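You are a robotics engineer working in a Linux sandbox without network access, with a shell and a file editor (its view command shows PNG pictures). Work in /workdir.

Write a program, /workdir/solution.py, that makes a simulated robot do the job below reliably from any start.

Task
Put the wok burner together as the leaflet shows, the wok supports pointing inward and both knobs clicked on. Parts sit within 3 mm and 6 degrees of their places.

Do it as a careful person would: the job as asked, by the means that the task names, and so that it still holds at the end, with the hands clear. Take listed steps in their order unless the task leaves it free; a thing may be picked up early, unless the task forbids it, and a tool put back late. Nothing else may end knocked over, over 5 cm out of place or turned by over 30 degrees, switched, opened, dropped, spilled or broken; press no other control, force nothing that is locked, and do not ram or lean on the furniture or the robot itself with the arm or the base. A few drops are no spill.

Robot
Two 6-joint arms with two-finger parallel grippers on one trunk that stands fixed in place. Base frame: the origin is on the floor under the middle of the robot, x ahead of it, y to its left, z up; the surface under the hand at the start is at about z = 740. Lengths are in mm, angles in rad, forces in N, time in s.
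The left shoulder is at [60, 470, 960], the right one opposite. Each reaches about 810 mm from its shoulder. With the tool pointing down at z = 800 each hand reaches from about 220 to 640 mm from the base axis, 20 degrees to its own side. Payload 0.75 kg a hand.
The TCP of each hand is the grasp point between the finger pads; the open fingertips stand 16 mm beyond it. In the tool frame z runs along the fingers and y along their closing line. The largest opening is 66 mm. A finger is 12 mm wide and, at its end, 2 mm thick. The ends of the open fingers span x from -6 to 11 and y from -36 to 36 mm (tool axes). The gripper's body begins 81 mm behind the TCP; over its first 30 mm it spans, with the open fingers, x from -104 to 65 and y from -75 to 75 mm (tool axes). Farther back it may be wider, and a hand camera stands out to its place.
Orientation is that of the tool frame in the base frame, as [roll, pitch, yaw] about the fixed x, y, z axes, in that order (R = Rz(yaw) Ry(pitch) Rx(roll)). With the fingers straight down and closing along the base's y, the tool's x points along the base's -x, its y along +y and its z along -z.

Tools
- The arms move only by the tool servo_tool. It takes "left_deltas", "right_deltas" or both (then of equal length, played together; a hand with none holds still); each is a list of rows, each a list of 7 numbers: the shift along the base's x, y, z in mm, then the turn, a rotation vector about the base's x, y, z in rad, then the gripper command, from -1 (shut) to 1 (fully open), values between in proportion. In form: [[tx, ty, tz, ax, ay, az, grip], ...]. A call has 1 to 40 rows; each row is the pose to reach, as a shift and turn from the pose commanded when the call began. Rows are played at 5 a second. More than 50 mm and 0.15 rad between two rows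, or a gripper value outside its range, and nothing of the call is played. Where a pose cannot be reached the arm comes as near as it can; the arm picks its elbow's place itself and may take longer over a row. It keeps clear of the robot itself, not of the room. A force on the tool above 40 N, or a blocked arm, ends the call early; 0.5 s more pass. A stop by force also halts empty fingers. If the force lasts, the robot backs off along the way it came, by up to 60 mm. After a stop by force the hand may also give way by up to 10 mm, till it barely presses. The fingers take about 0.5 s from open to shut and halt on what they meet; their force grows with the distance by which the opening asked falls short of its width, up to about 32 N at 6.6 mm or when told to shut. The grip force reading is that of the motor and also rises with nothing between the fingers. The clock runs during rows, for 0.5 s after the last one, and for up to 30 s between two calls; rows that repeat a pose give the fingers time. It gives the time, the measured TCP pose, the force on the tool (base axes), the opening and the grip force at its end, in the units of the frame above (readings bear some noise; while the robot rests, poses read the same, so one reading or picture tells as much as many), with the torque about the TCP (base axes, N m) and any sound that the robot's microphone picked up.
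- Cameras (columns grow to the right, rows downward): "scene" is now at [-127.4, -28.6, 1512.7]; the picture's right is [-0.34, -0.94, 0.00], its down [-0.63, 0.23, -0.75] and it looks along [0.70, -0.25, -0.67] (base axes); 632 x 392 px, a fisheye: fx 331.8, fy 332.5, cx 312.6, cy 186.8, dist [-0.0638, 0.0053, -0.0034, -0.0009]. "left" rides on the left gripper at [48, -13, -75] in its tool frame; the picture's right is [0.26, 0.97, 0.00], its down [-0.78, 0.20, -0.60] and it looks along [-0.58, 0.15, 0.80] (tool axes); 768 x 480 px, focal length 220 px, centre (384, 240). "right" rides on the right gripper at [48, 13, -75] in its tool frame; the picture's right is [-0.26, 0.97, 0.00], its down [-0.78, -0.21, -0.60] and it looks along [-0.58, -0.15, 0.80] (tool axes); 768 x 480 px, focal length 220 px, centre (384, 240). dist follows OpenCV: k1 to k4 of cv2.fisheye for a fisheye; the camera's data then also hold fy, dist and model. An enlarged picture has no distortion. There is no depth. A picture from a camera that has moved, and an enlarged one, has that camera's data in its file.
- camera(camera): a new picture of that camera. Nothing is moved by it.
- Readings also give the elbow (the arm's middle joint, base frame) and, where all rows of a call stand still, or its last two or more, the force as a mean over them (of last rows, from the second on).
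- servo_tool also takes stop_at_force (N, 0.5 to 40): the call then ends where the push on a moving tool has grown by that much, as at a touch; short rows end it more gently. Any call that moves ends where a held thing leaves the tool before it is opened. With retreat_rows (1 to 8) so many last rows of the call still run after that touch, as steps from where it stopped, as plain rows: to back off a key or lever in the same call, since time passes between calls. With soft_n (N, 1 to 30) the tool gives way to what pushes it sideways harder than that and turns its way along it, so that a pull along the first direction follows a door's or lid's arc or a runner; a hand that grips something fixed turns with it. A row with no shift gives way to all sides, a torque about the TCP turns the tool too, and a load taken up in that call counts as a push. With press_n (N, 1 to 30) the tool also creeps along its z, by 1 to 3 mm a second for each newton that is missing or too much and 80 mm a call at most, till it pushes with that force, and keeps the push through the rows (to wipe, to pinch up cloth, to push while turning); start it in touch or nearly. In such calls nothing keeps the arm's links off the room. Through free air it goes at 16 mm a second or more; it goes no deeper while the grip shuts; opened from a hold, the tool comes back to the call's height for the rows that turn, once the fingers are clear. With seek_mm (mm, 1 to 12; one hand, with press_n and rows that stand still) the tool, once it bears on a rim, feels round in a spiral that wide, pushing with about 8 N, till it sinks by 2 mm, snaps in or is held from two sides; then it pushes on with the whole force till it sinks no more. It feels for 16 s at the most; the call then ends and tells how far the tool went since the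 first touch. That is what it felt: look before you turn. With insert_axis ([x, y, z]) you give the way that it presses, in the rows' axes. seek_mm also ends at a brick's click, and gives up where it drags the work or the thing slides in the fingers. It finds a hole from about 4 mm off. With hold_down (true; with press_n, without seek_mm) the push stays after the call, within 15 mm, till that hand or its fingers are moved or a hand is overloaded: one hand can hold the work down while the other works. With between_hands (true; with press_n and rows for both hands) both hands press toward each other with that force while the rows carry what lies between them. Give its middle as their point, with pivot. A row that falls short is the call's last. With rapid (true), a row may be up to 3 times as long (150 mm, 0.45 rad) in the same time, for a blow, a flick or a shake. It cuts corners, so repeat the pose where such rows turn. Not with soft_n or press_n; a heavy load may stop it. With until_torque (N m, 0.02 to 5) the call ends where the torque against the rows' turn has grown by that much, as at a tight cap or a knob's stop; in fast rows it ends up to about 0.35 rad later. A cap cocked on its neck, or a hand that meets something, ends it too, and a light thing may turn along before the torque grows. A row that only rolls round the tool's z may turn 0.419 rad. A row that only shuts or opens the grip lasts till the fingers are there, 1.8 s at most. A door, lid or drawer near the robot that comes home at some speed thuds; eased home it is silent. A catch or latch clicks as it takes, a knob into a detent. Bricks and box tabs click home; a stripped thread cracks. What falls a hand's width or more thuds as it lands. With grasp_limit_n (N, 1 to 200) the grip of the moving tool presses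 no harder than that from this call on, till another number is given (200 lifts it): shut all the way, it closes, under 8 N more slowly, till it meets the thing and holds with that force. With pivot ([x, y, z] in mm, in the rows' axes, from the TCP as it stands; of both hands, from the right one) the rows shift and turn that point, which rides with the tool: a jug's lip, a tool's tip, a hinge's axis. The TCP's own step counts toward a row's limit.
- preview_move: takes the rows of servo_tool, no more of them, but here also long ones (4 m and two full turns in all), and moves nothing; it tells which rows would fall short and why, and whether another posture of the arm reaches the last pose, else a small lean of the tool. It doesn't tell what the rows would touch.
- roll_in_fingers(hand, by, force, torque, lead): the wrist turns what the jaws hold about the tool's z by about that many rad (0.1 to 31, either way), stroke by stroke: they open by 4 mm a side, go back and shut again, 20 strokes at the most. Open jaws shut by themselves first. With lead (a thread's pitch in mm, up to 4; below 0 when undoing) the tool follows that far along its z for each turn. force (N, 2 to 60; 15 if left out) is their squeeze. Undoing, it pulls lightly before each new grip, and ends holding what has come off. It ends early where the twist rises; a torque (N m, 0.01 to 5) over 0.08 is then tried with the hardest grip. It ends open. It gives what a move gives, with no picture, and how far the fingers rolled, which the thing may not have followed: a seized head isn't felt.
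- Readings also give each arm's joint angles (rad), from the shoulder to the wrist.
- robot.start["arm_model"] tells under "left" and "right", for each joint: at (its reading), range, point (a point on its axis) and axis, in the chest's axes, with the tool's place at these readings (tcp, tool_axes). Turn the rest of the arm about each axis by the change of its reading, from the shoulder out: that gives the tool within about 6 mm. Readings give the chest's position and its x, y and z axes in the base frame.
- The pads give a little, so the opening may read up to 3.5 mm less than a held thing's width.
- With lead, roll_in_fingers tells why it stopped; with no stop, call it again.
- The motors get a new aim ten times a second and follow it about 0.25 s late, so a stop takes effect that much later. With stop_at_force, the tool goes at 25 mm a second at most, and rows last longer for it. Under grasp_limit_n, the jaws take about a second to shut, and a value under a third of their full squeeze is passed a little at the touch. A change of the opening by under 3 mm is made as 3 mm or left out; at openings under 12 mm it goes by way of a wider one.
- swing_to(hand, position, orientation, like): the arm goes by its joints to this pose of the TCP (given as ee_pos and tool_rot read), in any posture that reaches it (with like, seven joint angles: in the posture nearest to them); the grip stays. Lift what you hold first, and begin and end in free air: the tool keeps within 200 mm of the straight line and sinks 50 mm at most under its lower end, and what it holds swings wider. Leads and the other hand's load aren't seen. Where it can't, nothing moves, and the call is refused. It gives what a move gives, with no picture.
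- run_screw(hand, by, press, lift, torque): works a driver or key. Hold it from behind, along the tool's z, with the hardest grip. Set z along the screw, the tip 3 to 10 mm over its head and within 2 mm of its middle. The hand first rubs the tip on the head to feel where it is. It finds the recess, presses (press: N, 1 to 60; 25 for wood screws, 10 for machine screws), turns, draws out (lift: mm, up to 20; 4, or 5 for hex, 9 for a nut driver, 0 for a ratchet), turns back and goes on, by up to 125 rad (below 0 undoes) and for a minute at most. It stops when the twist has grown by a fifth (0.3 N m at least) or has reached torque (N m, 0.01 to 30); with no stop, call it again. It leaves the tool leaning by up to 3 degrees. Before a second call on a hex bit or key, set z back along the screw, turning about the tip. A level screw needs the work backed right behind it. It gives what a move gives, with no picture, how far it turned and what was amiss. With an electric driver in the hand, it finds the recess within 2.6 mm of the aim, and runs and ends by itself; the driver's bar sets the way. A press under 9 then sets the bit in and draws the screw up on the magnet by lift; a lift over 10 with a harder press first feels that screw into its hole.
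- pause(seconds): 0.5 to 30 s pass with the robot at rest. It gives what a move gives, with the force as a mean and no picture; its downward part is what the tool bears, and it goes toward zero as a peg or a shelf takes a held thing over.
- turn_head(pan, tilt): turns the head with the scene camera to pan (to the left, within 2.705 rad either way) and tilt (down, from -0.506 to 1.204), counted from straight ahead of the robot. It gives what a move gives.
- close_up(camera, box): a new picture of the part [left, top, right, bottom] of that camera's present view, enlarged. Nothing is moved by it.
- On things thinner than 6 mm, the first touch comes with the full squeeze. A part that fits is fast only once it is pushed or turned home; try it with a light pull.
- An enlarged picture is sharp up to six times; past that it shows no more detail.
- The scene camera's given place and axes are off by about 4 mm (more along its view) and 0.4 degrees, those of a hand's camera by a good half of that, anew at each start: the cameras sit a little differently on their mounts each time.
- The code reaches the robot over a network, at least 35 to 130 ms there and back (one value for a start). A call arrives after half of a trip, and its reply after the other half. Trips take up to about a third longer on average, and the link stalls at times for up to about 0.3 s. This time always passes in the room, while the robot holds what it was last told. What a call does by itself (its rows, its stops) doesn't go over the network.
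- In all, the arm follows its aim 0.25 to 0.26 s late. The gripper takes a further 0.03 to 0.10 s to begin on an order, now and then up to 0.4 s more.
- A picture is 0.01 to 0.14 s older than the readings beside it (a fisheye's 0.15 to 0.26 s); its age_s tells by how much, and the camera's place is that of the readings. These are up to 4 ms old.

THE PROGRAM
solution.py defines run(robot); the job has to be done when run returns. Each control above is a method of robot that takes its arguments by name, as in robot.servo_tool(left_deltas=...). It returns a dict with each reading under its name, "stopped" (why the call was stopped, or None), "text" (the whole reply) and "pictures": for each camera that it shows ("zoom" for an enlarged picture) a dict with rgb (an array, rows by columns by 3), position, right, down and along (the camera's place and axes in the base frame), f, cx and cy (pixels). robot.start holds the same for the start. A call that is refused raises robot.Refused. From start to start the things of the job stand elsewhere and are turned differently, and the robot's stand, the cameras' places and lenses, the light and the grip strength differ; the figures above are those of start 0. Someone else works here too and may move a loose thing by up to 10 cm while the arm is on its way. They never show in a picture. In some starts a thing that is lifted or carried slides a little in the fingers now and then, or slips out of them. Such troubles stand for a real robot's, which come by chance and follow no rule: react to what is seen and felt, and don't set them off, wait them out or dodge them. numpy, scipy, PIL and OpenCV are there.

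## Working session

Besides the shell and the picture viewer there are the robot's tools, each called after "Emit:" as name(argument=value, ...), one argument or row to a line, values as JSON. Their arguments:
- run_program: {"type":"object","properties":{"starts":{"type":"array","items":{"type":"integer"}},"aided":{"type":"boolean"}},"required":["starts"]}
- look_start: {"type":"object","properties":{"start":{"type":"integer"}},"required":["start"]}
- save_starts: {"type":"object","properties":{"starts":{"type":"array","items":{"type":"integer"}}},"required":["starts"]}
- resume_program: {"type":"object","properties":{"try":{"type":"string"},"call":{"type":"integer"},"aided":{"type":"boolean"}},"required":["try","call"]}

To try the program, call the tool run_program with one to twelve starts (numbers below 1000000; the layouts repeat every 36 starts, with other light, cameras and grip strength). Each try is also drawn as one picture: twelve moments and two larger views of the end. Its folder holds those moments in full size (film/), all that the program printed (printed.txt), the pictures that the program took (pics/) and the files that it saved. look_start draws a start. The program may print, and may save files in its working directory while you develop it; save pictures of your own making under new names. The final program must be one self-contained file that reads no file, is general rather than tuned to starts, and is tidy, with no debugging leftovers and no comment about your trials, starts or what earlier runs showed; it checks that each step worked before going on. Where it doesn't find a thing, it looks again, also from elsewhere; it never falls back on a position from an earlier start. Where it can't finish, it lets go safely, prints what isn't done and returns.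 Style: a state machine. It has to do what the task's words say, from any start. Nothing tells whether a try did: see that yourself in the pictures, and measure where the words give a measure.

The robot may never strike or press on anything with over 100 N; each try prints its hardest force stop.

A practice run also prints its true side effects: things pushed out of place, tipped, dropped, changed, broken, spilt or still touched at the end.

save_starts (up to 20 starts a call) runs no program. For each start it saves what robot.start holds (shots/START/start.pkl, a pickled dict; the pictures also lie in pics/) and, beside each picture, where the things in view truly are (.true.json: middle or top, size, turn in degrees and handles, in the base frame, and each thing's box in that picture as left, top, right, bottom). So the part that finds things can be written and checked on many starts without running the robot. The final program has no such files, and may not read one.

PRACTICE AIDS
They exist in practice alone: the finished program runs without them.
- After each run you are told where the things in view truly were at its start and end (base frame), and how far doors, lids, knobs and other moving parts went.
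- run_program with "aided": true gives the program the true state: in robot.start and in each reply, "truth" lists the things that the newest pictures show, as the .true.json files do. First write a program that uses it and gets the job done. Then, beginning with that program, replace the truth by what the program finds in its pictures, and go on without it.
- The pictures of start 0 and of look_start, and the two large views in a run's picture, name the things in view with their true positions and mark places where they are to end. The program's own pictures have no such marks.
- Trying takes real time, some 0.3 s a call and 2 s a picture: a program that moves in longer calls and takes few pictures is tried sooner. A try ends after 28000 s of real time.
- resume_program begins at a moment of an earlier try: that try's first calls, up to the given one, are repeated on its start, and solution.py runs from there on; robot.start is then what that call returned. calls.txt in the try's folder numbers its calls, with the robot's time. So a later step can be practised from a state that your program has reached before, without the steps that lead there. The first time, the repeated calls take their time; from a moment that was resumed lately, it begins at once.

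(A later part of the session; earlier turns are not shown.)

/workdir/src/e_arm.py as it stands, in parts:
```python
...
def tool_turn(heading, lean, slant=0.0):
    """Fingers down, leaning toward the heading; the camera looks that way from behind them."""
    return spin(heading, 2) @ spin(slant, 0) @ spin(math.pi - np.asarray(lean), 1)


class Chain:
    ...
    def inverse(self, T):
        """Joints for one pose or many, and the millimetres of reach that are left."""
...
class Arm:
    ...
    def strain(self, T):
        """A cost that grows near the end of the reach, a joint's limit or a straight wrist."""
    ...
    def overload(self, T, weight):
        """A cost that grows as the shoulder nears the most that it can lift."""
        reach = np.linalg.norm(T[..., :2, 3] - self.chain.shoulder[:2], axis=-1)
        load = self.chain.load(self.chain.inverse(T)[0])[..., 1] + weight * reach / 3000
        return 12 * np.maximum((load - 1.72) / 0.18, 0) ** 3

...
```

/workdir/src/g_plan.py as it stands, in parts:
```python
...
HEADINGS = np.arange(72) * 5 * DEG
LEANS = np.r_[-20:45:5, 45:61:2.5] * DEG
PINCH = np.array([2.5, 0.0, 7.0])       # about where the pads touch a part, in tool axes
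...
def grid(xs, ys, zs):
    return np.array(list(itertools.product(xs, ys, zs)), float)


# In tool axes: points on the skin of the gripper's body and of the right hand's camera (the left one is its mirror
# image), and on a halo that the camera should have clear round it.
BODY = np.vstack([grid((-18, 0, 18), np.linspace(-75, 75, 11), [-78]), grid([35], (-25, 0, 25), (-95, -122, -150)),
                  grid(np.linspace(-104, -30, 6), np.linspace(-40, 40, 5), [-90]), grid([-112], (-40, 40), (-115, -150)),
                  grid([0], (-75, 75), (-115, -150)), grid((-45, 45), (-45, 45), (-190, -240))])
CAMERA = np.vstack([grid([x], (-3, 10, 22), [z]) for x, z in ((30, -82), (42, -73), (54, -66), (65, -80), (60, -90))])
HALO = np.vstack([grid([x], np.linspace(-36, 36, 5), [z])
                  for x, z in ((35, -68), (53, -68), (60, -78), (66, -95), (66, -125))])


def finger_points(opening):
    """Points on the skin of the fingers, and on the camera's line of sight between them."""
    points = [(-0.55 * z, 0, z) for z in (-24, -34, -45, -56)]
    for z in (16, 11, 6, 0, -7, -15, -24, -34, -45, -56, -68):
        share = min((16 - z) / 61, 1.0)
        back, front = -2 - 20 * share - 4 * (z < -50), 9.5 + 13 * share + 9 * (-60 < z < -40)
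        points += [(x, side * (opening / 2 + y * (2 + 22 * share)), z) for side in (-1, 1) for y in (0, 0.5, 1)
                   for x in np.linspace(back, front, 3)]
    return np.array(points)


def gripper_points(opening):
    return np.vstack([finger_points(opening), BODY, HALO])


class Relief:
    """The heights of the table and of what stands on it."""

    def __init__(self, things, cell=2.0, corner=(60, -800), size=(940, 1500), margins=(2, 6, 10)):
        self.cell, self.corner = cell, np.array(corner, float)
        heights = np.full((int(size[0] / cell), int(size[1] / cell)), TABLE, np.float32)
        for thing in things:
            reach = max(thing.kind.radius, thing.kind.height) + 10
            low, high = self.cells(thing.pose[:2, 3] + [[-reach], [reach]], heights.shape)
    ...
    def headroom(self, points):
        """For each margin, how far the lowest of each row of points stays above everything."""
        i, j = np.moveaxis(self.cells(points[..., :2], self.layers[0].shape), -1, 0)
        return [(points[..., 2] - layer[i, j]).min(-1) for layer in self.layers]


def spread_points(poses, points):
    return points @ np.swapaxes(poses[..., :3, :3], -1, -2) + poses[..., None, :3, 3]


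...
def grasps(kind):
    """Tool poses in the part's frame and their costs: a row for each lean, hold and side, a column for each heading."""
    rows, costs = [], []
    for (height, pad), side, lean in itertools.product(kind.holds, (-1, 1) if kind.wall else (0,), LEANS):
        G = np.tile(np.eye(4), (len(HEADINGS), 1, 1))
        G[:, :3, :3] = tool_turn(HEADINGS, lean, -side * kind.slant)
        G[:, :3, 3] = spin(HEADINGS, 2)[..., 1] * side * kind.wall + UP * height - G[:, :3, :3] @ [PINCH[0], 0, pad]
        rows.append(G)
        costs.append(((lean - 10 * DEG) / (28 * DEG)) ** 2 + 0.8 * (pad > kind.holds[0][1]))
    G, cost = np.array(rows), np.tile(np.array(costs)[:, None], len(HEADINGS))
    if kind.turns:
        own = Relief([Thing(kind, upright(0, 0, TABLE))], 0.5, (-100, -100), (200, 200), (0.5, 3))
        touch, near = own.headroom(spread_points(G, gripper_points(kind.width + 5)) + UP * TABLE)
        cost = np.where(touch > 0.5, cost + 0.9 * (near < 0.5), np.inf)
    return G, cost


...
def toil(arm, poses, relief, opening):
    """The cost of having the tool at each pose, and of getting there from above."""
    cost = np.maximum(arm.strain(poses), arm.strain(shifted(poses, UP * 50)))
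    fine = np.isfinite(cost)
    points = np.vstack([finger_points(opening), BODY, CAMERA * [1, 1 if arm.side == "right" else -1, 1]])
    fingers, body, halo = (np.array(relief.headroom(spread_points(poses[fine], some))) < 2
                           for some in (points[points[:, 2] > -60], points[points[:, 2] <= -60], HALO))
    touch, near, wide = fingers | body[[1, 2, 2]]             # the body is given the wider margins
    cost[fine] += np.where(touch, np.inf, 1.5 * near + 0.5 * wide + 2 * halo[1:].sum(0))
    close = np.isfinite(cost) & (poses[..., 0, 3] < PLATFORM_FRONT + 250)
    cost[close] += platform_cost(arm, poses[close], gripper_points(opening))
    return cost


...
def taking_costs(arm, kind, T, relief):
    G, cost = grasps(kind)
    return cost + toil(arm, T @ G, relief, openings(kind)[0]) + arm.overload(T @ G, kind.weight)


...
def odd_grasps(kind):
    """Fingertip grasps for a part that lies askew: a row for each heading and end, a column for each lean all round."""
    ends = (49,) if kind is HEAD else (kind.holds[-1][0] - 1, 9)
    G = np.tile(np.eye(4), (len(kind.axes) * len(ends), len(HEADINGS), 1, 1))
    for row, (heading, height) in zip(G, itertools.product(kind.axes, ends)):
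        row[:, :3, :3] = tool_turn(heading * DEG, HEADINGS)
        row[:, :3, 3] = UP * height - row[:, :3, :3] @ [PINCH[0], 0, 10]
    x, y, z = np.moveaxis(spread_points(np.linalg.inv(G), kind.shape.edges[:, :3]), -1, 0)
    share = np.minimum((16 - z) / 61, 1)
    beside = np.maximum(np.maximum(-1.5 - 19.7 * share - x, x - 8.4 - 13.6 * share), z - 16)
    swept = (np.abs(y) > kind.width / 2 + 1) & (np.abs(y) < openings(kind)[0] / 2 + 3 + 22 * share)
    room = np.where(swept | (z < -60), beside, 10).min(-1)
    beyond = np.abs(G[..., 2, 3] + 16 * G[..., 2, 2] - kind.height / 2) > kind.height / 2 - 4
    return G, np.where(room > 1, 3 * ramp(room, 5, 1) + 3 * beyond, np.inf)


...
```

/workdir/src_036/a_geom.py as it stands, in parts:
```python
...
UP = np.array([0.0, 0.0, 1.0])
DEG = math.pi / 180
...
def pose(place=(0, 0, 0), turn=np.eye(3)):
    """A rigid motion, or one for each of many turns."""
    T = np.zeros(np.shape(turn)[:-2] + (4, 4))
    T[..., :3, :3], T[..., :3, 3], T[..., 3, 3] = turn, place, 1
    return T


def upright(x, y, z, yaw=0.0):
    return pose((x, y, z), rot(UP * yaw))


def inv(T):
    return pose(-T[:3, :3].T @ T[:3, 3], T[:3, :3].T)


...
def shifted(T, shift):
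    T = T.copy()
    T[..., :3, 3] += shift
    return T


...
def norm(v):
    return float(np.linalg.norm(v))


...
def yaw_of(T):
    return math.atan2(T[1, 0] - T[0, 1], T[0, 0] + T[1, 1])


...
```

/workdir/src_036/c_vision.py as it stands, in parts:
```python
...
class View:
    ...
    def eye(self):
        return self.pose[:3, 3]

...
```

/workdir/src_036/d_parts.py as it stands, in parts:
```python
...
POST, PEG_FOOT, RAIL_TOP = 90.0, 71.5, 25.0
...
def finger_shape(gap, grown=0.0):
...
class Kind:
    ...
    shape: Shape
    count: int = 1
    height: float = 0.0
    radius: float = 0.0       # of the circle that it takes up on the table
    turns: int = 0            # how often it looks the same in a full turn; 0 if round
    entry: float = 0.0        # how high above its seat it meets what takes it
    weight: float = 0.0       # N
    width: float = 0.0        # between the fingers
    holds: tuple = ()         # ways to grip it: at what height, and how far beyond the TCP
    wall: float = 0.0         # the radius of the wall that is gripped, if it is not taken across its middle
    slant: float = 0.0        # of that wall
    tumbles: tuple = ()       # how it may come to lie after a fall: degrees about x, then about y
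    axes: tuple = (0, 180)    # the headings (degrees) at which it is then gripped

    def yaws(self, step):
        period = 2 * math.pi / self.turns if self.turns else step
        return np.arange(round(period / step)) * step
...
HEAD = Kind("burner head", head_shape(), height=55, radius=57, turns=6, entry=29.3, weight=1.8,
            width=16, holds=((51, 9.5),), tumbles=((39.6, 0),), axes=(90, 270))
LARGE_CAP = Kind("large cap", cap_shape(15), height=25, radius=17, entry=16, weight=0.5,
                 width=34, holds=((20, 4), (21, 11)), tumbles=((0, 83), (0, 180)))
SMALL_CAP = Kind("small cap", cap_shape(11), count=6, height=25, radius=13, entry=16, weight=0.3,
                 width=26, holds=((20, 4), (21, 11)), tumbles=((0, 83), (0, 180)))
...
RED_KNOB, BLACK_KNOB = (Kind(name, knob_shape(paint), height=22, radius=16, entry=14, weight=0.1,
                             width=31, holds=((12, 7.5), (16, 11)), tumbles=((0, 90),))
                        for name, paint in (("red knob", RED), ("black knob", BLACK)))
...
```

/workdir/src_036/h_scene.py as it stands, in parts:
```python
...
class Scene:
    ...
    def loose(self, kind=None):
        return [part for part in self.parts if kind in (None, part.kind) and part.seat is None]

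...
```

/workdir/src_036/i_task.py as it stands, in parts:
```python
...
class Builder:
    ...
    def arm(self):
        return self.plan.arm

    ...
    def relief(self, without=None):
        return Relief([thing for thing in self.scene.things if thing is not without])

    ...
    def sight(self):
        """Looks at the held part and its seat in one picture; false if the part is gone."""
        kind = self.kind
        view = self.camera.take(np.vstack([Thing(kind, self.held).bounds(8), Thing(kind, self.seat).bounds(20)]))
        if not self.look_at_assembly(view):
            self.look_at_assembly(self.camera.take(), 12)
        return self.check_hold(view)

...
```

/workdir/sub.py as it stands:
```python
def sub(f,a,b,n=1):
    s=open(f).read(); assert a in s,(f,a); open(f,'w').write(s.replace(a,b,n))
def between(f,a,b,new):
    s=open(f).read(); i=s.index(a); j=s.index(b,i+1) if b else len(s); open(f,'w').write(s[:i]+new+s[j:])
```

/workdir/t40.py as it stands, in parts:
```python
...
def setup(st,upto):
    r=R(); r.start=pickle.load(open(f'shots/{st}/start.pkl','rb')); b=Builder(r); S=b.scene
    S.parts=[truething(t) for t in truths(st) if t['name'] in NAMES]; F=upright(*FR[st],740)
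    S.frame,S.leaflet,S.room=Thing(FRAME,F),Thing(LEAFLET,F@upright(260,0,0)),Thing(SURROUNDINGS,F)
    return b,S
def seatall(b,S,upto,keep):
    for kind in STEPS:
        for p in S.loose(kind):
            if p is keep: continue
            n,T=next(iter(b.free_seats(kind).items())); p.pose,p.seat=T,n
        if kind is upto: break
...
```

```bash
cd /workdir && cat > t45.py <<'E'
from t40 import *
def gset(height,pad,slants,leans):
    G=[];lab=[]
    for s in slants:
        for l in leans:
            g=np.tile(np.eye(4),(72,1,1)); g[:,:3,:3]=tool_turn(HEADINGS,l*DEG,s*DEG); g[:,:3,3]=UP*height-g[:,:3,:3]@[PINCH[0],0,pad]
            G.append(g); lab+= [(s,l,h*5) for h in range(72)]
    return np.concatenate(G),np.array(lab)
st,kind,xy,hold=28,SMALL_CAP,(603,-59),(21,11)
for early in (0,1):
    b,S=setup(st,kind); p=min(S.loose(kind),key=lambda p:norm(p.pose[:2,3]-xy))
    if not early: seatall(b,S,kind,p)
    rel=Relief([t for t in S.things if t is not p],margins=(0,2,4,6,10)); arm=b.arms[1]
    print('early',early,taking_costs(arm,kind,p.pose,b.relief(p)).min(), [ (t.kind.name,t.pose[:2,3]) for t in S.loose() if norm(t.middle-p.middle)<200])
    G,lab=gset(*hold,[0],np.arange(0,66,2.5)); P=upright(*p.pose[:3,3])@G
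    stn=np.maximum(arm.strain(P),arm.strain(shifted(P,UP*50))); ok=np.isfinite(stn); P,lab,stn=P[ok],lab[ok],stn[ok]
    for op in (46,36):
        fp=finger_points(op); sets=dict(tips=fp[fp[:,2]>-60],roots=fp[fp[:,2]<-60],body=BODY,cam=CAMERA)
        H={k:np.array(rel.headroom(spread_points(P,v))) for k,v in sets.items()}
        m=np.minimum.reduce([H['tips'][1],H['roots'][2],H['body'][2],H['cam'][2]])
        for i in np.argsort(-m)[:7]:
            print(' op',op,lab[i],'strain %.1f'%stn[i],'ov %.1f'%arm.overload(P[i],kind.weight),'sp %.0f'%arm.chain.inverse(P[i])[1],{k:v[:,i].round().astype(int).tolist() for k,v in H.items()})
E
python3 t45.py
```

```text
early 0 inf [('small cap', array([603., -59.]))]
 op 46 [ 0. 25. 35.] strain 8.1 ov 0.0 sp 11 {'tips': [-2, -2, -12, -21, -31], 'roots': [59, 14, 13, 13, -6], 'body': [25, 24, 24, 5, 5], 'cam': [4, 4, 4, -10, -10]}
 op 46 [ 0.  27.5 30. ] strain 2.4 ov 0.0 sp 19 {'tips': [-4, -4, -23, -23, -23], 'roots': [57, 57, 57, 11, 11], 'body': [21, 21, 3, 3, 2], 'cam': [1, 1, 1, -5, -13]}
 op 46 [ 0.  27.5 20. ] strain 4.3 ov 0.0 sp 15 {'tips': [-4, -4, -23, -23, -23], 'roots': [57, 57, 57, 57, 11], 'body': [21, 21, 3, 3, 3], 'cam': [1, 1, 1, -5, -13]}
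 op 46 [ 0.  27.5 15. ] strain 9.8 ov 0.0 sp 12 {'tips': [-4, -4, -23, -23, -23], 'roots': [57, 57, 11, 11, -8], 'body': [21, 21, 3, 3, 3], 'cam': [19, 7, 1, 1, -13]}
 op 46 [ 0. 30. 15.] strain 2.7 ov 0.0 sp 19 {'tips': [-6, -6, -25, -25, -35], 'roots': [55, 55, 8, 8, -11], 'body': [0, 0, 0, 0, 0], 'cam': [17, 16, 4, -2, -9]}
 op 46 [ 0.  32.5 15. ] strain 1.0 ov 0.0 sp 26 {'tips': [-9, -9, -28, -28, -37], 'roots': [77, 6, 6, 6, -13], 'body': [-2, -2, -2, -2, -2], 'cam': [33, 14, 13, 0, -12]}
 op 46 [ 0. 25. 30.] strain 10.3 ov 0.0 sp 11 {'tips': [-2, -2, -20, -20, -20], 'roots': [59, 59, 59, 59, 13], 'body': [24, 24, 24, 5, 5], 'cam': [4, 4, -10, -10, -10]}
 op 36 [ 0. 25. 35.] strain 8.1 ov 0.0 sp 11 {'tips': [-2, -2, -21, -21, -31], 'roots': [14, 13, 13, -6, -6], 'body': [25, 24, 24, 5, 5], 'cam': [4, 4, 4, -10, -10]}
 op 36 [ 0.  27.5 20. ] strain 4.3 ov 0.0 sp 15 {'tips': [-4, -4, -23, -23, -23], 'roots': [57, 57, 11, 11, -8], 'body': [21, 21, 3, 3, 3], 'cam': [1, 1, 1, -5, -13]}
 op 36 [ 0.  27.5 30. ] strain 2.4 ov 0.0 sp 19 {'tips': [-4, -4, -23, -23, -33], 'roots': [57, 11, 11, 11, -8], 'body': [21, 21, 3, 3, 2], 'cam': [1, 1, 1, -5, -13]}
 op 36 [ 0. 25. 30.] strain 10.3 ov 0.0 sp 11 {'tips': [-2, -2, -20, -20, -31], 'roots': [59, 59, 13, 13, -6], 'body': [24, 24, 24, 5, 5], 'cam': [4, 4, -10, -10, -10]}
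 op 36 [ 0.  27.5 15. ] strain 9.8 ov 0.0 sp 12 {'tips': [-4, -13, -23, -23, -33], 'roots': [11, 11, 11, -8, -8], 'body': [21, 21, 3, 3, 3], 'cam': [19, 7, 1, 1, -13]}
 op 36 [ 0.  42.5 80. ] strain 10.2 ov 0.0 sp 18 {'tips': [-11, -15, -29, -34, -40], 'roots': [27, 27, 8, 8, 8], 'body': [30, 29, 29, 10, 10], 'cam': [43, 43, 43, 43, 43]}
 op 36 [ 0. 30. 15.] strain 2.7 ov 0.0 sp 19 {'tips': [-16, -16, -25, -35, -35], 'roots': [8, 8, -11, -11, -11], 'body': [0, 0, 0, 0, 0], 'cam': [17, 16, 4, -2, -9]}
early 1 inf [('drip pan', array([ 555., -203.])), ('small cap', array([603., -59.]))]
 op 46 [ 0. 25. 35.] strain 8.1 ov 0.0 sp 11 {'tips': [-2, -2, -12, -21, -31], 'roots': [59, 14, 13, 13, -6], 'body': [25, 24, 24, 5, 5], 'cam': [4, 4, 4, -10, -10]}
 op 46 [ 0.  27.5 30. ] strain 2.4 ov 0.0 sp 19 {'tips': [-4, -4, -23, -23, -23], 'roots': [57, 57, 57, 11, 11], 'body': [21, 21, 3, 3, 3], 'cam': [1, 1, 1, -5, -13]}
 op 46 [ 0.  27.5 20. ] strain 4.3 ov 0.0 sp 15 {'tips': [-4, -4, -23, -23, -23], 'roots': [57, 57, 57, 57, 11], 'body': [21, 21, 3, 3, 3], 'cam': [1, 1, 1, -5, -13]}
 op 46 [ 0.  27.5 15. ] strain 9.8 ov 0.0 sp 12 {'tips': [-4, -4, -23, -23, -23], 'roots': [57, 57, 11, 11, -8], 'body': [21, 21, 3, 3, 3], 'cam': [19, 7, 1, 1, -13]}
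 op 46 [ 0. 30. 15.] strain 2.7 ov 0.0 sp 19 {'tips': [-6, -6, -25, -25, -35], 'roots': [55, 55, 8, 8, -11], 'body': [0, 0, 0, 0, 0], 'cam': [17, 16, 4, -2, -9]}
 op 46 [ 0.  32.5 15. ] strain 1.0 ov 0.0 sp 26 {'tips': [-9, -9, -28, -28, -37], 'roots': [77, 6, 6, 6, -13], 'body': [-2, -2, -2, -2, -2], 'cam': [33, 14, 13, 0, -12]}
 op 46 [ 0. 25. 30.] strain 10.3 ov 0.0 sp 11 {'tips': [-2, -2, -20, -20, -20], 'roots': [59, 59, 59, 59, 13], 'body': [24, 24, 24, 5, 5], 'cam': [4, 4, -10, -10, -10]}
 op 36 [ 0. 25. 35.] strain 8.1 ov 0.0 sp 11 {'tips': [-2, -2, -21, -21, -31], 'roots': [14, 13, 13, -6, -6], 'body': [25, 24, 24, 5, 5], 'cam': [4, 4, 4, -10, -10]}
 op 36 [ 0.  27.5 20. ] strain 4.3 ov 0.0 sp 15 {'tips': [-4, -4, -23, -23, -23], 'roots': [57, 57, 11, 11, -8], 'body': [21, 21, 3, 3, 3], 'cam': [1, 1, 1, -5, -13]}
 op 36 [ 0.  27.5 30. ] strain 2.4 ov 0.0 sp 19 {'tips': [-4, -4, -23, -23, -33], 'roots': [57, 11, 11, 11, -8], 'body': [21, 21, 3, 3, 3], 'cam': [1, 1, 1, -5, -13]}
 op 36 [ 0. 25. 30.] strain 10.3 ov 0.0 sp 11 {'tips': [-2, -2, -20, -20, -31], 'roots': [59, 59, 13, 13, -6], 'body': [24, 24, 24, 5, 5], 'cam': [4, 4, -10, -10, -10]}
 op 36 [ 0.  27.5 15. ] strain 9.8 ov 0.0 sp 12 {'tips': [-4, -13, -23, -23, -33], 'roots': [11, 11, 11, -8, -8], 'body': [21, 21, 3, 3, 3], 'cam': [19, 7, 1, 1, -13]}
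 op 36 [ 0.  42.5 80. ] strain 10.2 ov 0.0 sp 18 {'tips': [-11, -15, -29, -34, -40], 'roots': [27, 27, 8, 8, 8], 'body': [30, 29, 29, 10, 10], 'cam': [40, 40, 38, 34, 25]}
 op 36 [ 0. 30. 15.] strain 2.7 ov 0.0 sp 19 {'tips': [-16, -16, -25, -35, -35], 'roots': [8, 8, -11, -11, -11], 'body': [0, 0, 0, 0, 0], 'cam': [17, 16, 4, -2, -9]}
```

```bash
cd /workdir && cat > t46.py <<'E'
# exact clearance for shut-in parts
from t40 import *
def true_points(op):
    e=finger_shape(op); pts=[]
    for side in (-1,1):
        for z in np.arange(16,-46,-4.):
            s=(16-z)/61
            for x in np.linspace(-1.5-19.7*s,8.4+13.6*s,5):
                for y in np.linspace(4.75*s,1.2+21.5*s,4): pts.append((x,side*(op/2+y),z))
        for a in np.arange(-90,91,30)*DEG:
            for y in (4,10,17,24): pts.append((21+10*math.cos(a),side*(op/2+y),-54+10*math.sin(a)))
        for x in (-22,0,22):
            for y in (4,14,24):
                for z in (-56,-66,-76): pts.append((x,side*(op/2+y),z))
    return np.array(pts)
def clear(P,pts,F):
    w=spread_points(inv(F)@P,pts); best=w[...,2].copy()+0
    for k in range(4):
        side=upright(0,0,0,k*math.pi/2); c=inv(side@upright(POST,POST,0,math.pi/4)); l=w@c[:3,:3].T+c[:3,3]
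        for h,top in ((10.75,71.3),(5.95,90)):
            d=np.stack([np.abs(l[...,0])-h,np.abs(l[...,1])-h,l[...,2]-top],-1)
            best=np.minimum(best,np.linalg.norm(np.maximum(d,0),axis=-1)+np.minimum(d.max(-1),0))
        c=inv(side); l=w@c[:3,:3].T+c[:3,3]
        d=np.stack([np.abs(l[...,0]-90)-5.9,np.abs(l[...,1])-88,l[...,2]-25],-1)
        best=np.minimum(best,np.linalg.norm(np.maximum(d,0),axis=-1)+np.minimum(d.max(-1),0))
    return best.min(-1)
def gset(height,pad,slants,leans,heads):
    G=[];lab=[]
    for s in slants:
        for l in leans:
            g=np.tile(np.eye(4),(len(heads),1,1)); g[:,:3,:3]=tool_turn(heads*DEG,l*DEG,s*DEG); g[:,:3,3]=UP*height-g[:,:3,:3]@[PINCH[0],0,pad]
            G.append(g); lab+= [(s,l,h) for h in heads]
    return np.concatenate(G),np.array(lab)
if __name__=='__main__':
  for st,kind,xy in ((28,SMALL_CAP,(603,-59)),(30,SMALL_CAP,(656,-137))):
    b,S=setup(st,kind); p=min(S.loose(kind),key=lambda p:norm(p.pose[:2,3]-xy)); arm=b.arms[1]
    for hold in ((21,11),(23,12.5)):
        G,lab=gset(*hold,np.arange(-25,26,5),np.arange(10,66,2.5),np.arange(-60,130,2.5)); P=upright(*p.pose[:3,3])@G
        stn=np.maximum(arm.strain(P),arm.strain(shifted(P,UP*50))); sp=arm.chain.inverse(P)[1]; ok=np.isfinite(stn)&(sp>10); P,lab,stn,sp=P[ok],lab[ok],stn[ok],sp[ok]
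        cf=np.minimum(clear(P,true_points(25),S.frame.pose),clear(P,true_points(34),S.frame.pose)); cb=clear(P,np.vstack([BODY,CAMERA]),S.frame.pose)
        m=np.minimum(cf,cb)
        for s in np.arange(-25,26,5):
            k=np.flatnonzero(lab[:,0]==s); i=k[m[k].argmax()]
            print(st,hold,lab[i],'fingers %.1f body %.1f strain %.1f ov %.1f sp %.0f'%(cf[i],cb[i],stn[i],arm.overload(P[i],kind.weight),sp[i]),arm.chain.inverse(P[i])[0])
E
python3 t46.py
```

```text
28 (21, 11) [-25.   25.   42.5] fingers 2.0 body 2.9 strain 11.9 ov 0.0 sp 14 [ 0.77  1.21  0.62 -0.52  0.92  0.17]
28 (21, 11) [-20.   30.   37.5] fingers 1.2 body 1.3 strain 1.6 ov 0.0 sp 24 [ 0.76  1.14  0.77 -0.51  0.78  0.29]
28 (21, 11) [-15.   30.   32.5] fingers 1.9 body 1.7 strain 2.4 ov 0.0 sp 21 [ 0.74  1.15  0.72 -0.43  0.82  0.33]
28 (21, 11) [-10.   30.   27.5] fingers 1.3 body 1.5 strain 2.9 ov 0.0 sp 19 [ 0.73  1.16  0.7  -0.37  0.84  0.39]
28 (21, 11) [-5.  27.5 22.5] fingers 0.9 body 1.1 strain 11.7 ov 0.0 sp 11 [ 0.72  1.2   0.58 -0.28  0.94  0.42]
28 (21, 11) [ 0.  25.  27.5] fingers 2.1 body 3.1 strain 12.4 ov 0.0 sp 10 [ 0.67  1.2   0.56 -0.1   0.95  0.23]
28 (21, 11) [ 5.  25.  22.5] fingers 3.4 body 3.1 strain 5.2 ov 0.0 sp 13 [ 0.66  1.18  0.61 -0.04  0.91  0.3 ]
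28 (21, 11) [10. 60. 75.] fingers 3.1 body 12.0 strain 9.7 ov 0.0 sp 35 [ 0.42  1.2   0.87  1.3   0.85 -1.62]
28 (21, 11) [15.  22.5 12.5] fingers 6.6 body 3.5 strain 3.2 ov 0.0 sp 17 [0.63 1.16 0.67 0.09 0.85 0.42]
28 (21, 11) [20.  25.   7.5] fingers 3.7 body 2.7 strain 0.5 ov 0.0 sp 32 [0.62 1.08 0.85 0.12 0.66 0.5 ]
28 (21, 11) [25.  22.5  5. ] fingers 5.1 body 3.0 strain 0.4 ov 0.0 sp 34 [0.6  1.08 0.87 0.26 0.65 0.44]
28 (23, 12.5) [-25.   25.   42.5] fingers 3.2 body 3.8 strain 7.9 ov 0.0 sp 15 [ 0.77  1.19  0.64 -0.52  0.92  0.17]
28 (23, 12.5) [-20.   27.5  37.5] fingers 3.7 body 2.5 strain 3.9 ov 0.0 sp 17 [ 0.76  1.17  0.67 -0.47  0.88  0.24]
28 (23, 12.5) [-15.   27.5  32.5] fingers 3.0 body 3.2 strain 6.5 ov 0.0 sp 13 [ 0.74  1.19  0.62 -0.4   0.92  0.29]
28 (23, 12.5) [-10.   27.5  30. ] fingers 4.7 body 3.6 strain 4.9 ov 0.0 sp 14 [ 0.72  1.18  0.63 -0.31  0.91  0.3 ]
28 (23, 12.5) [-5.  27.5 27.5] fingers 3.7 body 4.1 strain 3.7 ov 0.0 sp 16 [ 0.7   1.16  0.65 -0.23  0.88  0.31]
28 (23, 12.5) [ 0.  27.5 22.5] fingers 4.7 body 4.1 strain 3.0 ov 0.0 sp 17 [ 0.69  1.15  0.67 -0.18  0.86  0.38]
28 (23, 12.5) [ 5. 25. 20.] fingers 4.6 body 4.1 strain 4.7 ov 0.0 sp 13 [ 0.66  1.17  0.61 -0.07  0.91  0.37]
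28 (23, 12.5) [10. 25. 15.] fingers 5.5 body 4.4 strain 2.3 ov 0.0 sp 18 [ 0.65  1.14  0.69 -0.02  0.84  0.44]
28 (23, 12.5) [15.  25.  12.5] fingers 5.0 body 4.2 strain 1.1 ov 0.0 sp 25 [0.63 1.11 0.77 0.06 0.76 0.44]
28 (23, 12.5) [20.  22.5  7.5] fingers 5.7 body 4.4 strain 1.0 ov 0.0 sp 26 [0.61 1.1  0.79 0.15 0.75 0.47]
28 (23, 12.5) [25. 25.  5.] fingers 3.6 body 4.3 strain 0.2 ov 0.0 sp 41 [0.61 1.05 0.94 0.23 0.57 0.46]
30 (21, 11) [-25.   25.   37.5] fingers 6.9 body 8.5 strain 5.3 ov 0.0 sp 16 [ 0.62  1.19  0.66 -0.5   0.87  0.12]
30 (21, 11) [-20.   27.5  30. ] fingers 8.0 body 13.8 strain 6.3 ov 0.0 sp 15 [ 0.62  1.19  0.65 -0.46  0.88  0.23]
30 (21, 11) [-15.   27.5  30. ] fingers 7.8 body 10.1 strain 4.0 ov 0.0 sp 17 [ 0.59  1.17  0.67 -0.35  0.86  0.17]
30 (21, 11) [-10.   27.5  27.5] fingers 6.6 body 9.7 strain 4.0 ov 0.0 sp 16 [ 0.57  1.17  0.66 -0.26  0.86  0.17]
30 (21, 11) [-5.  27.5 27.5] fingers 5.7 body 6.0 strain 3.1 ov 0.0 sp 17 [ 0.54  1.16  0.67 -0.14  0.84  0.11]
30 (21, 11) [  0.  55. -15.] fingers 7.3 body 8.5 strain 10.3 ov 0.0 sp 28 [ 0.72  1.2   0.81 -1.13  0.85  1.65]
30 (21, 11) [  5.   52.5 -17.5] fingers 6.0 body 7.3 strain 4.1 ov 0.0 sp 30 [ 0.71  1.18  0.82 -1.07  0.83  1.7 ]
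30 (21, 11) [ 10.   47.5 -22.5] fingers 6.2 body 7.1 strain 4.3 ov 0.0 sp 26 [ 0.69  1.18  0.78 -0.93  0.84  1.69]
30 (21, 11) [ 15.  40. -30.] fingers 5.5 body 7.0 strain 9.2 ov 0.0 sp 19 [ 0.67  1.2   0.7  -0.75  0.88  1.67]
30 (21, 11) [ 20.   32.5 -37.5] fingers 2.1 body 6.5 strain 6.4 ov 0.0 sp 17 [ 0.64  1.19  0.68 -0.6   0.88  1.7 ]
30 (21, 11) [25.  20.   7.5] fingers 1.7 body 1.6 strain 4.3 ov 0.0 sp 16 [0.42 1.18 0.66 0.38 0.86 0.18]
30 (23, 12.5) [-25.  25.  35.] fingers 10.2 body 12.5 strain 10.9 ov 0.0 sp 14 [ 0.63  1.2   0.62 -0.51  0.92  0.16]
30 (23, 12.5) [-20.   27.5  27.5] fingers 9.7 body 17.7 strain 11.5 ov 0.0 sp 13 [ 0.62  1.2   0.61 -0.48  0.93  0.27]
30 (23, 12.5) [-15.   27.5  30. ] fingers 8.1 body 10.6 strain 3.3 ov 0.0 sp 17 [ 0.59  1.16  0.68 -0.35  0.86  0.17]
30 (23, 12.5) [-10.  25.  30.] fingers 9.7 body 6.9 strain 12.4 ov 0.0 sp 10 [ 0.56  1.21  0.56 -0.22  0.95  0.09]
30 (23, 12.5) [ -5.   55.  -12.5] fingers 7.4 body 11.4 strain 11.7 ov 0.0 sp 27 [ 0.72  1.21  0.79 -1.12  0.88  1.54]
30 (23, 12.5) [  0.  55. -15.] fingers 8.1 body 9.8 strain 6.5 ov 0.0 sp 29 [ 0.72  1.19  0.82 -1.13  0.86  1.66]
30 (23, 12.5) [  5.  50. -20.] fingers 8.6 body 8.7 strain 10.2 ov 0.0 sp 23 [ 0.71  1.2   0.75 -0.97  0.88  1.63]
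30 (23, 12.5) [ 10.   47.5 -25. ] fingers 8.0 body 11.2 strain 11.8 ov 0.0 sp 21 [ 0.7   1.21  0.72 -0.92  0.9   1.7 ]
30 (23, 12.5) [ 15.   42.5 -30. ] fingers 6.1 body 11.2 strain 7.3 ov 0.0 sp 20 [ 0.68  1.19  0.72 -0.81  0.89  1.73]
30 (23, 12.5) [ 20.   32.5 -40. ] fingers 3.4 body 10.5 strain 13.2 ov 0.0 sp 14 [ 0.65  1.21  0.63 -0.61  0.94  1.73]
30 (23, 12.5) [ 25.   40.  -42.5] fingers 2.7 body 18.9 strain 11.7 ov 0.0 sp 20 [ 0.69  1.2   0.71 -0.85  0.91  2.03]
```

```bash
cd /workdir && cat > ed.py <<'E'
from sub import *
g='src/g_plan.py'
between(g,'# In tool axes: points on the skin','class Relief:','''# In tool axes: points on the skin of the gripper's body and of the right hand's camera (the left one is its mirror
# image), on a halo that the camera likes to have clear round it, and on its line of sight.
BODY = np.vstack([grid((-18, 0, 18), np.linspace(-75, 75, 11), [-78]), grid([35], (-25, 0, 25), (-95, -122, -150)),
                  grid(np.linspace(-104, -30, 6), np.linspace(-40, 40, 5), [-90]), grid([0], (-75, 75), (-115, -150)),
                  grid([-112], (-40, 40), (-115, -150)), grid((-45, 45), (-45, 45), (-190, -240))])
CAMERA = np.vstack([grid([x], (-3, 10, 22), [z]) for x, z in ((30, -82), (42, -73), (54, -66), (65, -80), (60, -90))])
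HALO = np.vstack([grid([x], np.linspace(-36, 36, 5), [z])
                  for x, z in ((35, -68), (53, -68), (60, -78), (66, -95), (66, -125))])
SIGHT = np.array([(-0.55 * z, 0, z) for z in (-24, -34, -45, -56)])


def finger_points(opening):
    """Points on the skin of the fingers, and on what their roots sweep as they shut."""
    rows = []
    for z in (16, 11, 6, 0, -7, -15, -24, -34, -45, -51, -58, -68):
        share = min((16 - z) / 61, 1.0)
        back, front = -2 - 20 * share - 4 * (z < -50), 9.5 + 13 * share + 8.5 * (-60 < z < -50) + 3 * (z == -45)
        across = opening / 2 + np.linspace(-6 * (z < -20), 2 + 22 * share, 3 + (z < -20))
        rows.append(grid(np.linspace(back, front, 3), np.r_[across, -across], [z]))
    return np.vstack(rows)


def gripper_points(opening):
    return np.vstack([finger_points(opening), BODY, HALO])


''')
sub(g,'LEANS = np.r_[-20:45:5, 45:61:2.5] * DEG','LEANS = np.r_[-20:20:5, 20:61:2.5] * DEG')
between(g,'    points = np.vstack([finger_points(opening), BODY, CAMERA','    close = np.isfinite(cost)','''    body = np.vstack([BODY, CAMERA * [1, 1 if arm.side == "right" else -1, 1]])
    for points, fines in ((finger_points(opening), (np.inf, 1.5, 0.5)), (body, (np.inf, 6, 1)),
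                          (HALO, (0, 3, 1.5)), (SIGHT, (6, 0.5, 0))):       # a fine for each margin that is not kept
        fine = np.isfinite(cost)
        cramped = np.array(relief.headroom(spread_points(poses[fine], points))).T < 2
        cost[fine] += np.where(cramped, fines, 0).sum(1)
''')
sub(g,'''    fine = np.isfinite(cost)
    body''','''    body''')
sub(g,'+ 0.8 * (pad > kind.holds[0][1]))','+ (0, 0.8, 4)[kind.holds.index((height, pad))])')
sub(g,'ends = (49,) if kind is HEAD else (kind.holds[-1][0] - 1, 9)','ends = (49,) if kind is HEAD else (kind.holds[1][0] - 1, 9)')
d='src/d_parts.py'
sub(d,'holds=((20, 4), (21, 11))','holds=((20, 4), (21, 11), (22.5, 12))',2)
sub(d,'holds=((12, 7.5), (16, 11))','holds=((12, 7.5), (16, 11), (19, 12))')
sub(d,'# ways to grip it: at what height, and how far beyond the TCP','# ways to grip it, the safest first: at what height, and how far beyond the TCP')
E
python3 ed.py && sed -n '/^def toil/,/^def openings/p' src/g_plan.py && cat > t47.py <<'E'
from t46 import *
for st,kind,xy in ((28,SMALL_CAP,(603,-59)),(30,SMALL_CAP,(656,-137)),(23,RED_KNOB,(614,-11))):
    b,S=setup(st,kind); p=min(S.loose(kind),key=lambda p:norm(p.pose[:2,3]-xy)); seatall(b,S,kind,p); arm=b.arms[st!=23]; P0=p.pose.copy()
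    for dx,dy in ((0,0),(2,0),(-2,0),(0,2),(0,-2),(4,0),(-4,0),(0,4),(0,-4),(3,3),(-3,-3)):
        p.pose=upright(P0[0,3]+dx,P0[1,3]+dy,740); tk=taking_costs(arm,kind,p.pose,b.relief(p)); s=''
        for i in np.argsort(tk.ravel())[:3]:
            r,c=np.unravel_index(i,tk.shape); 
            if np.isinf(tk[r,c]): break
            T=(P0@inv(upright(0,0,0,yaw_of(P0)))@grasps(kind)[0][r,c])[None]
            cl=min(clear(T,true_points(25),S.frame.pose)[0],clear(T,true_points(46),S.frame.pose)[0],clear(T,np.vstack([BODY,CAMERA]),S.frame.pose)[0])
            s+=' | h%d l%.1f hd%d c%.1f cl%.1f'%(r//len(LEANS),LEANS[r%len(LEANS)]/DEG,c*5,tk[r,c],cl)
        print(st,dx,dy,np.isfinite(tk).sum(),s)
E
python3 t47.py
```

```text
def toil(arm, poses, relief, opening):
    """The cost of having the tool at each pose, and of getting there from above."""
    cost = np.maximum(arm.strain(poses), arm.strain(shifted(poses, UP * 50)))
    body = np.vstack([BODY, CAMERA * [1, 1 if arm.side == "right" else -1, 1]])
    for points, fines in ((finger_points(opening), (np.inf, 1.5, 0.5)), (body, (np.inf, 6, 1)),
                          (HALO, (0, 3, 1.5)), (SIGHT, (6, 0.5, 0))):       # a fine for each margin that is not kept
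        fine = np.isfinite(cost)
        cramped = np.array(relief.headroom(spread_points(poses[fine], points))).T < 2
        cost[fine] += np.where(cramped, fines, 0).sum(1)
    close = np.isfinite(cost) & (poses[..., 0, 3] < PLATFORM_FRONT + 250)
    cost[close] += platform_cost(arm, poses[close], gripper_points(opening))
    return cost


def openings(kind):
28 0 0 4  | h2 l27.5 hd25 c21.0 cl2.2 | h2 l30.0 hd25 c25.5 cl2.6 | h2 l25.0 hd30 c31.8 cl0.3
28 2 0 3  | h2 l30.0 hd25 c25.7 cl2.6 | h2 l27.5 hd25 c27.7 cl2.2 | h2 l27.5 hd20 c29.1 cl2.6
28 -2 0 4  | h2 l27.5 hd25 c20.5 cl2.2 | h2 l30.0 hd25 c25.4 cl2.6 | h1 l25.0 hd25 c31.0 cl3.4
28 0 2 3  | h2 l27.5 hd25 c21.6 cl2.2 | h2 l30.0 hd25 c25.7 cl2.6 | h2 l25.0 hd30 c35.8 cl0.3
28 0 -2 4  | h2 l27.5 hd20 c21.6 cl2.6 | h2 l30.0 hd20 c25.7 cl0.8 | h1 l25.0 hd25 c32.0 cl3.4
28 4 0 2  | h2 l27.5 hd25 c28.6 cl2.2 | h2 l27.5 hd20 c30.9 cl2.6
28 -4 0 5  | h2 l27.5 hd25 c19.1 cl2.2 | h1 l25.0 hd25 c20.6 cl3.4 | h1 l27.5 hd25 c23.1 cl0.8
28 0 4 2  | h2 l30.0 hd30 c25.6 cl-1.8 | h2 l27.5 hd25 c28.2 cl2.2
28 0 -4 4  | h2 l27.5 hd20 c21.0 cl2.6 | h2 l30.0 hd20 c25.6 cl0.8 | h2 l25.0 hd20 c33.9 cl1.6
28 3 3 1  | h2 l27.5 hd25 c27.8 cl2.2
28 -3 -3 7  | h2 l30.0 hd25 c19.2 cl2.6 | h1 l25.0 hd25 c19.8 cl3.4 | h2 l27.5 hd20 c20.4 cl2.6
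30 0 0 14  | h1 l30.0 hd25 c9.8 cl2.9 | h1 l27.5 hd20 c11.0 cl2.1 | h2 l27.5 hd20 c13.8 cl2.3
30 2 0 17  | h1 l30.0 hd20 c9.3 cl0.1 | h1 l27.5 hd20 c12.0 cl2.1 | h2 l30.0 hd20 c12.3 cl-0.3
30 -2 0 9  | h1 l27.5 hd25 c10.9 cl4.9 | h0 l27.5 hd20 c12.9 cl2.8 | h2 l27.5 hd25 c13.8 cl4.8
30 0 2 12  | h1 l30.0 hd25 c9.9 cl2.9 | h1 l30.0 hd20 c10.1 cl0.1 | h1 l27.5 hd20 c11.6 cl2.1
30 0 -2 10  | h0 l27.5 hd20 c14.3 cl2.8 | h0 l35.0 hd25 c14.6 cl3.1 | h1 l30.0 hd25 c15.7 cl2.9
30 4 0 20  | h1 l30.0 hd20 c9.7 cl0.1 | h1 l30.0 hd15 c10.5 cl-1.6 | h1 l27.5 hd20 c12.6 cl2.1
30 -4 0 6  | h0 l27.5 hd20 c10.9 cl2.8 | h1 l25.0 hd25 c13.7 cl5.0 | h2 l25.0 hd20 c16.0 cl4.8
30 0 4 13  | h1 l30.0 hd20 c9.3 cl0.1 | h1 l30.0 hd25 c10.0 cl2.9 | h1 l27.5 hd25 c11.0 cl4.9
30 0 -4 6  | h1 l27.5 hd25 c16.8 cl4.9 | h0 l27.5 hd20 c18.7 cl2.8 | h1 l25.0 hd20 c19.6 cl4.6
30 3 3 20  | h1 l32.5 hd20 c9.7 cl-1.1 | h1 l30.0 hd20 c9.9 cl0.1 | h1 l30.0 hd25 c10.5 cl2.9
30 -3 -3 5  | h0 l30.0 hd25 c15.0 cl-0.5 | h0 l27.5 hd25 c17.0 cl2.1 | h2 l25.0 hd15 c17.9 cl2.6
23 0 0 58  | h1 l50.0 hd320 c9.5 cl8.3 | h1 l52.5 hd310 c10.1 cl8.3 | h1 l50.0 hd315 c10.3 cl8.3
23 2 0 48  | h1 l52.5 hd315 c12.0 cl8.3 | h2 l50.0 hd320 c12.0 cl11.9 | h2 l50.0 hd315 c12.1 cl11.9
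23 -2 0 61  | h1 l50.0 hd320 c8.7 cl8.3 | h1 l50.0 hd315 c8.8 cl8.3 | h1 l52.5 hd310 c9.1 cl8.3
23 0 2 61  | h1 l50.0 hd320 c8.8 cl8.3 | h1 l50.0 hd315 c8.8 cl8.3 | h1 l50.0 hd325 c8.9 cl8.3
23 0 -2 49  | h1 l52.5 hd325 c11.6 cl8.3 | h2 l50.0 hd320 c12.0 cl11.9 | h1 l50.0 hd320 c12.0 cl8.3
23 4 0 40  | h2 l52.5 hd325 c13.5 cl11.9 | h1 l52.5 hd315 c13.8 cl8.3 | h2 l50.0 hd320 c13.9 cl11.9
23 -4 0 74  | h1 l50.0 hd320 c8.2 cl8.3 | h1 l50.0 hd315 c8.3 cl8.3 | h1 l50.0 hd310 c8.5 cl8.3
23 0 4 68  | h1 l50.0 hd320 c8.4 cl8.3 | h1 l50.0 hd315 c8.4 cl8.3 | h1 l50.0 hd325 c8.4 cl8.3
23 0 -4 40  | h2 l52.5 hd310 c13.2 cl11.9 | h1 l52.5 hd315 c13.2 cl8.3 | h2 l50.0 hd320 c13.7 cl11.9
23 3 3 49  | h1 l50.0 hd320 c10.1 cl8.3 | h1 l52.5 hd310 c10.9 cl8.3 | h1 l50.0 hd315 c11.0 cl8.3
23 -3 -3 51  | h1 l52.5 hd310 c9.5 cl8.3 | h1 l50.0 hd315 c9.7 cl8.3 | h1 l50.0 hd320 c9.7 cl8.3
```

```bash
cd /workdir && cat > t48.py <<'E'
from t46 import *
for st,kind,xy,cases in ((30,SMALL_CAP,(656,-137),((21,11,30,25),(21,11,30,20),(21,11,30,15),(21,11,27.5,25),(21,11,50,-15),(21,11,45,-10))),(28,SMALL_CAP,(603,-59),((22.5,12,27.5,25),(22.5,12,27.5,22.5),(22.5,12,27.5,20),(22.5,12,25,25)))):
    b,S=setup(st,kind); p=min(S.loose(kind),key=lambda p:norm(p.pose[:2,3]-xy)); seatall(b,S,kind,p); arm=b.arms[1]; rel=b.relief(p)
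    for h,pad,l,hd in cases:
        P=upright(*p.pose[:3,3])@gset(h,pad,[0],[l],np.array([hd]))[0]; s=''
        for name,pts in (('shut',true_points(25)),('open',true_points(46)),('body',BODY),('cam',CAMERA)):
            c=np.array([clear(P,q[None],S.frame.pose)[0] for q in pts]); s+=' %s %.1f %s'%(name,c.min(),pts[c.argmin()].round().astype(int))
        print(st,h,l,hd,s,'strain %.1f'%arm.strain(P)[0],[np.array(rel.headroom(spread_points(P,q))).ravel().round().astype(int).tolist() for q in (finger_points(46),np.vstack([BODY,CAMERA]),HALO,SIGHT)])
E
python3 t48.py
```

```text
30 21 30 25  shut 2.9 [ 30 -22 -59] open 3.4 [ 30 -27 -59] body 7.0 [ 35 -25 -95] cam 4.8 [ 42  -3 -73] strain 0.9 [[13, -10, -23], [17, 3, -16], [-17, -26, -26], [46, 40, 40]]
30 21 30 20  shut 0.1 [ 30 -30 -59] open 1.2 [ 30 -27 -59] body 6.8 [ 35 -25 -95] cam 10.6 [ 42  -3 -73] strain 1.1 [[-4, -11, -23], [20, 7, 0], [-17, -17, -26], [40, 40, 40]]
30 21 30 15  shut 0.1 [ 30 -36 -59] open -1.6 [ 30 -33 -59] body 5.3 [ 18 -30 -78] cam 16.5 [ 42  -3 -73] strain 1.6 [[-5, -11, -30], [19, 19, 0], [-22, -22, -27], [40, 40, 34]]
30 21 27.5 25  shut 4.9 [ 30 -22 -59] open 5.1 [ 30 -27 -59] body 10.0 [ 35 -25 -95] cam 5.7 [ 54  -3 -66] strain 2.8 [[13, -1, -8], [10, -5, -13], [-22, -22, -22], [47, 43, 43]]
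30 21 50 -15  shut 10.7 [  0 -36 -56] open 0.3 [  0 -47 -56] body 5.1 [-18 -60 -78] cam 18.4 [ 54  22 -66] strain 10.6 [[-10, -34, -35], [-60, -60, -61], [-58, -58, -59], [15, 15, -1]]
30 21 45 -10  shut 6.4 [ 21 -36 -44] open -2.7 [ 21 -47 -44] body 2.3 [  0 -60 -78] cam 24.2 [ 54  22 -66] strain 2.4 [[-27, -46, -50], [-51, -51, -52], [-49, -49, -51], [20, 20, 20]]
28 22.5 27.5 25  shut 2.2 [ 31  16 -54] open 12.7 [ 31  27 -54] body 5.2 [ 18   0 -78] cam 3.2 [ 30  -3 -82] strain 2.7 [[16, -6, -19], [3, 3, -10], [-12, -12, -12], [-20, -20, -20]]
28 22.5 27.5 22.5  shut 4.8 [ 31  16 -54] open 14.4 [ 30 -27 -59] body 5.4 [ 18   0 -78] cam 3.2 [ 30  -3 -82] strain 3.1 [[16, 0, -19], [3, -10, -10], [-12, -12, -12], [-20, -20, -20]]
28 22.5 27.5 20  shut 2.6 [ 31 -16 -54] open 11.7 [ 30 -27 -59] body 5.8 [ 18   0 -78] cam 3.2 [ 30  -3 -82] strain 3.8 [[1, -8, -25], [3, -3, -10], [-12, -12, -12], [-2, -20, -20]]
28 22.5 25 25  shut 3.3 [ 31  16 -54] open 12.9 [ 31  27 -54] body 8.4 [ 18   0 -78] cam 3.8 [ 42  -3 -73] strain 12.2 [[16, -4, -16], [6, -7, -7], [-9, -9, -9], [1, -18, -18]]
```

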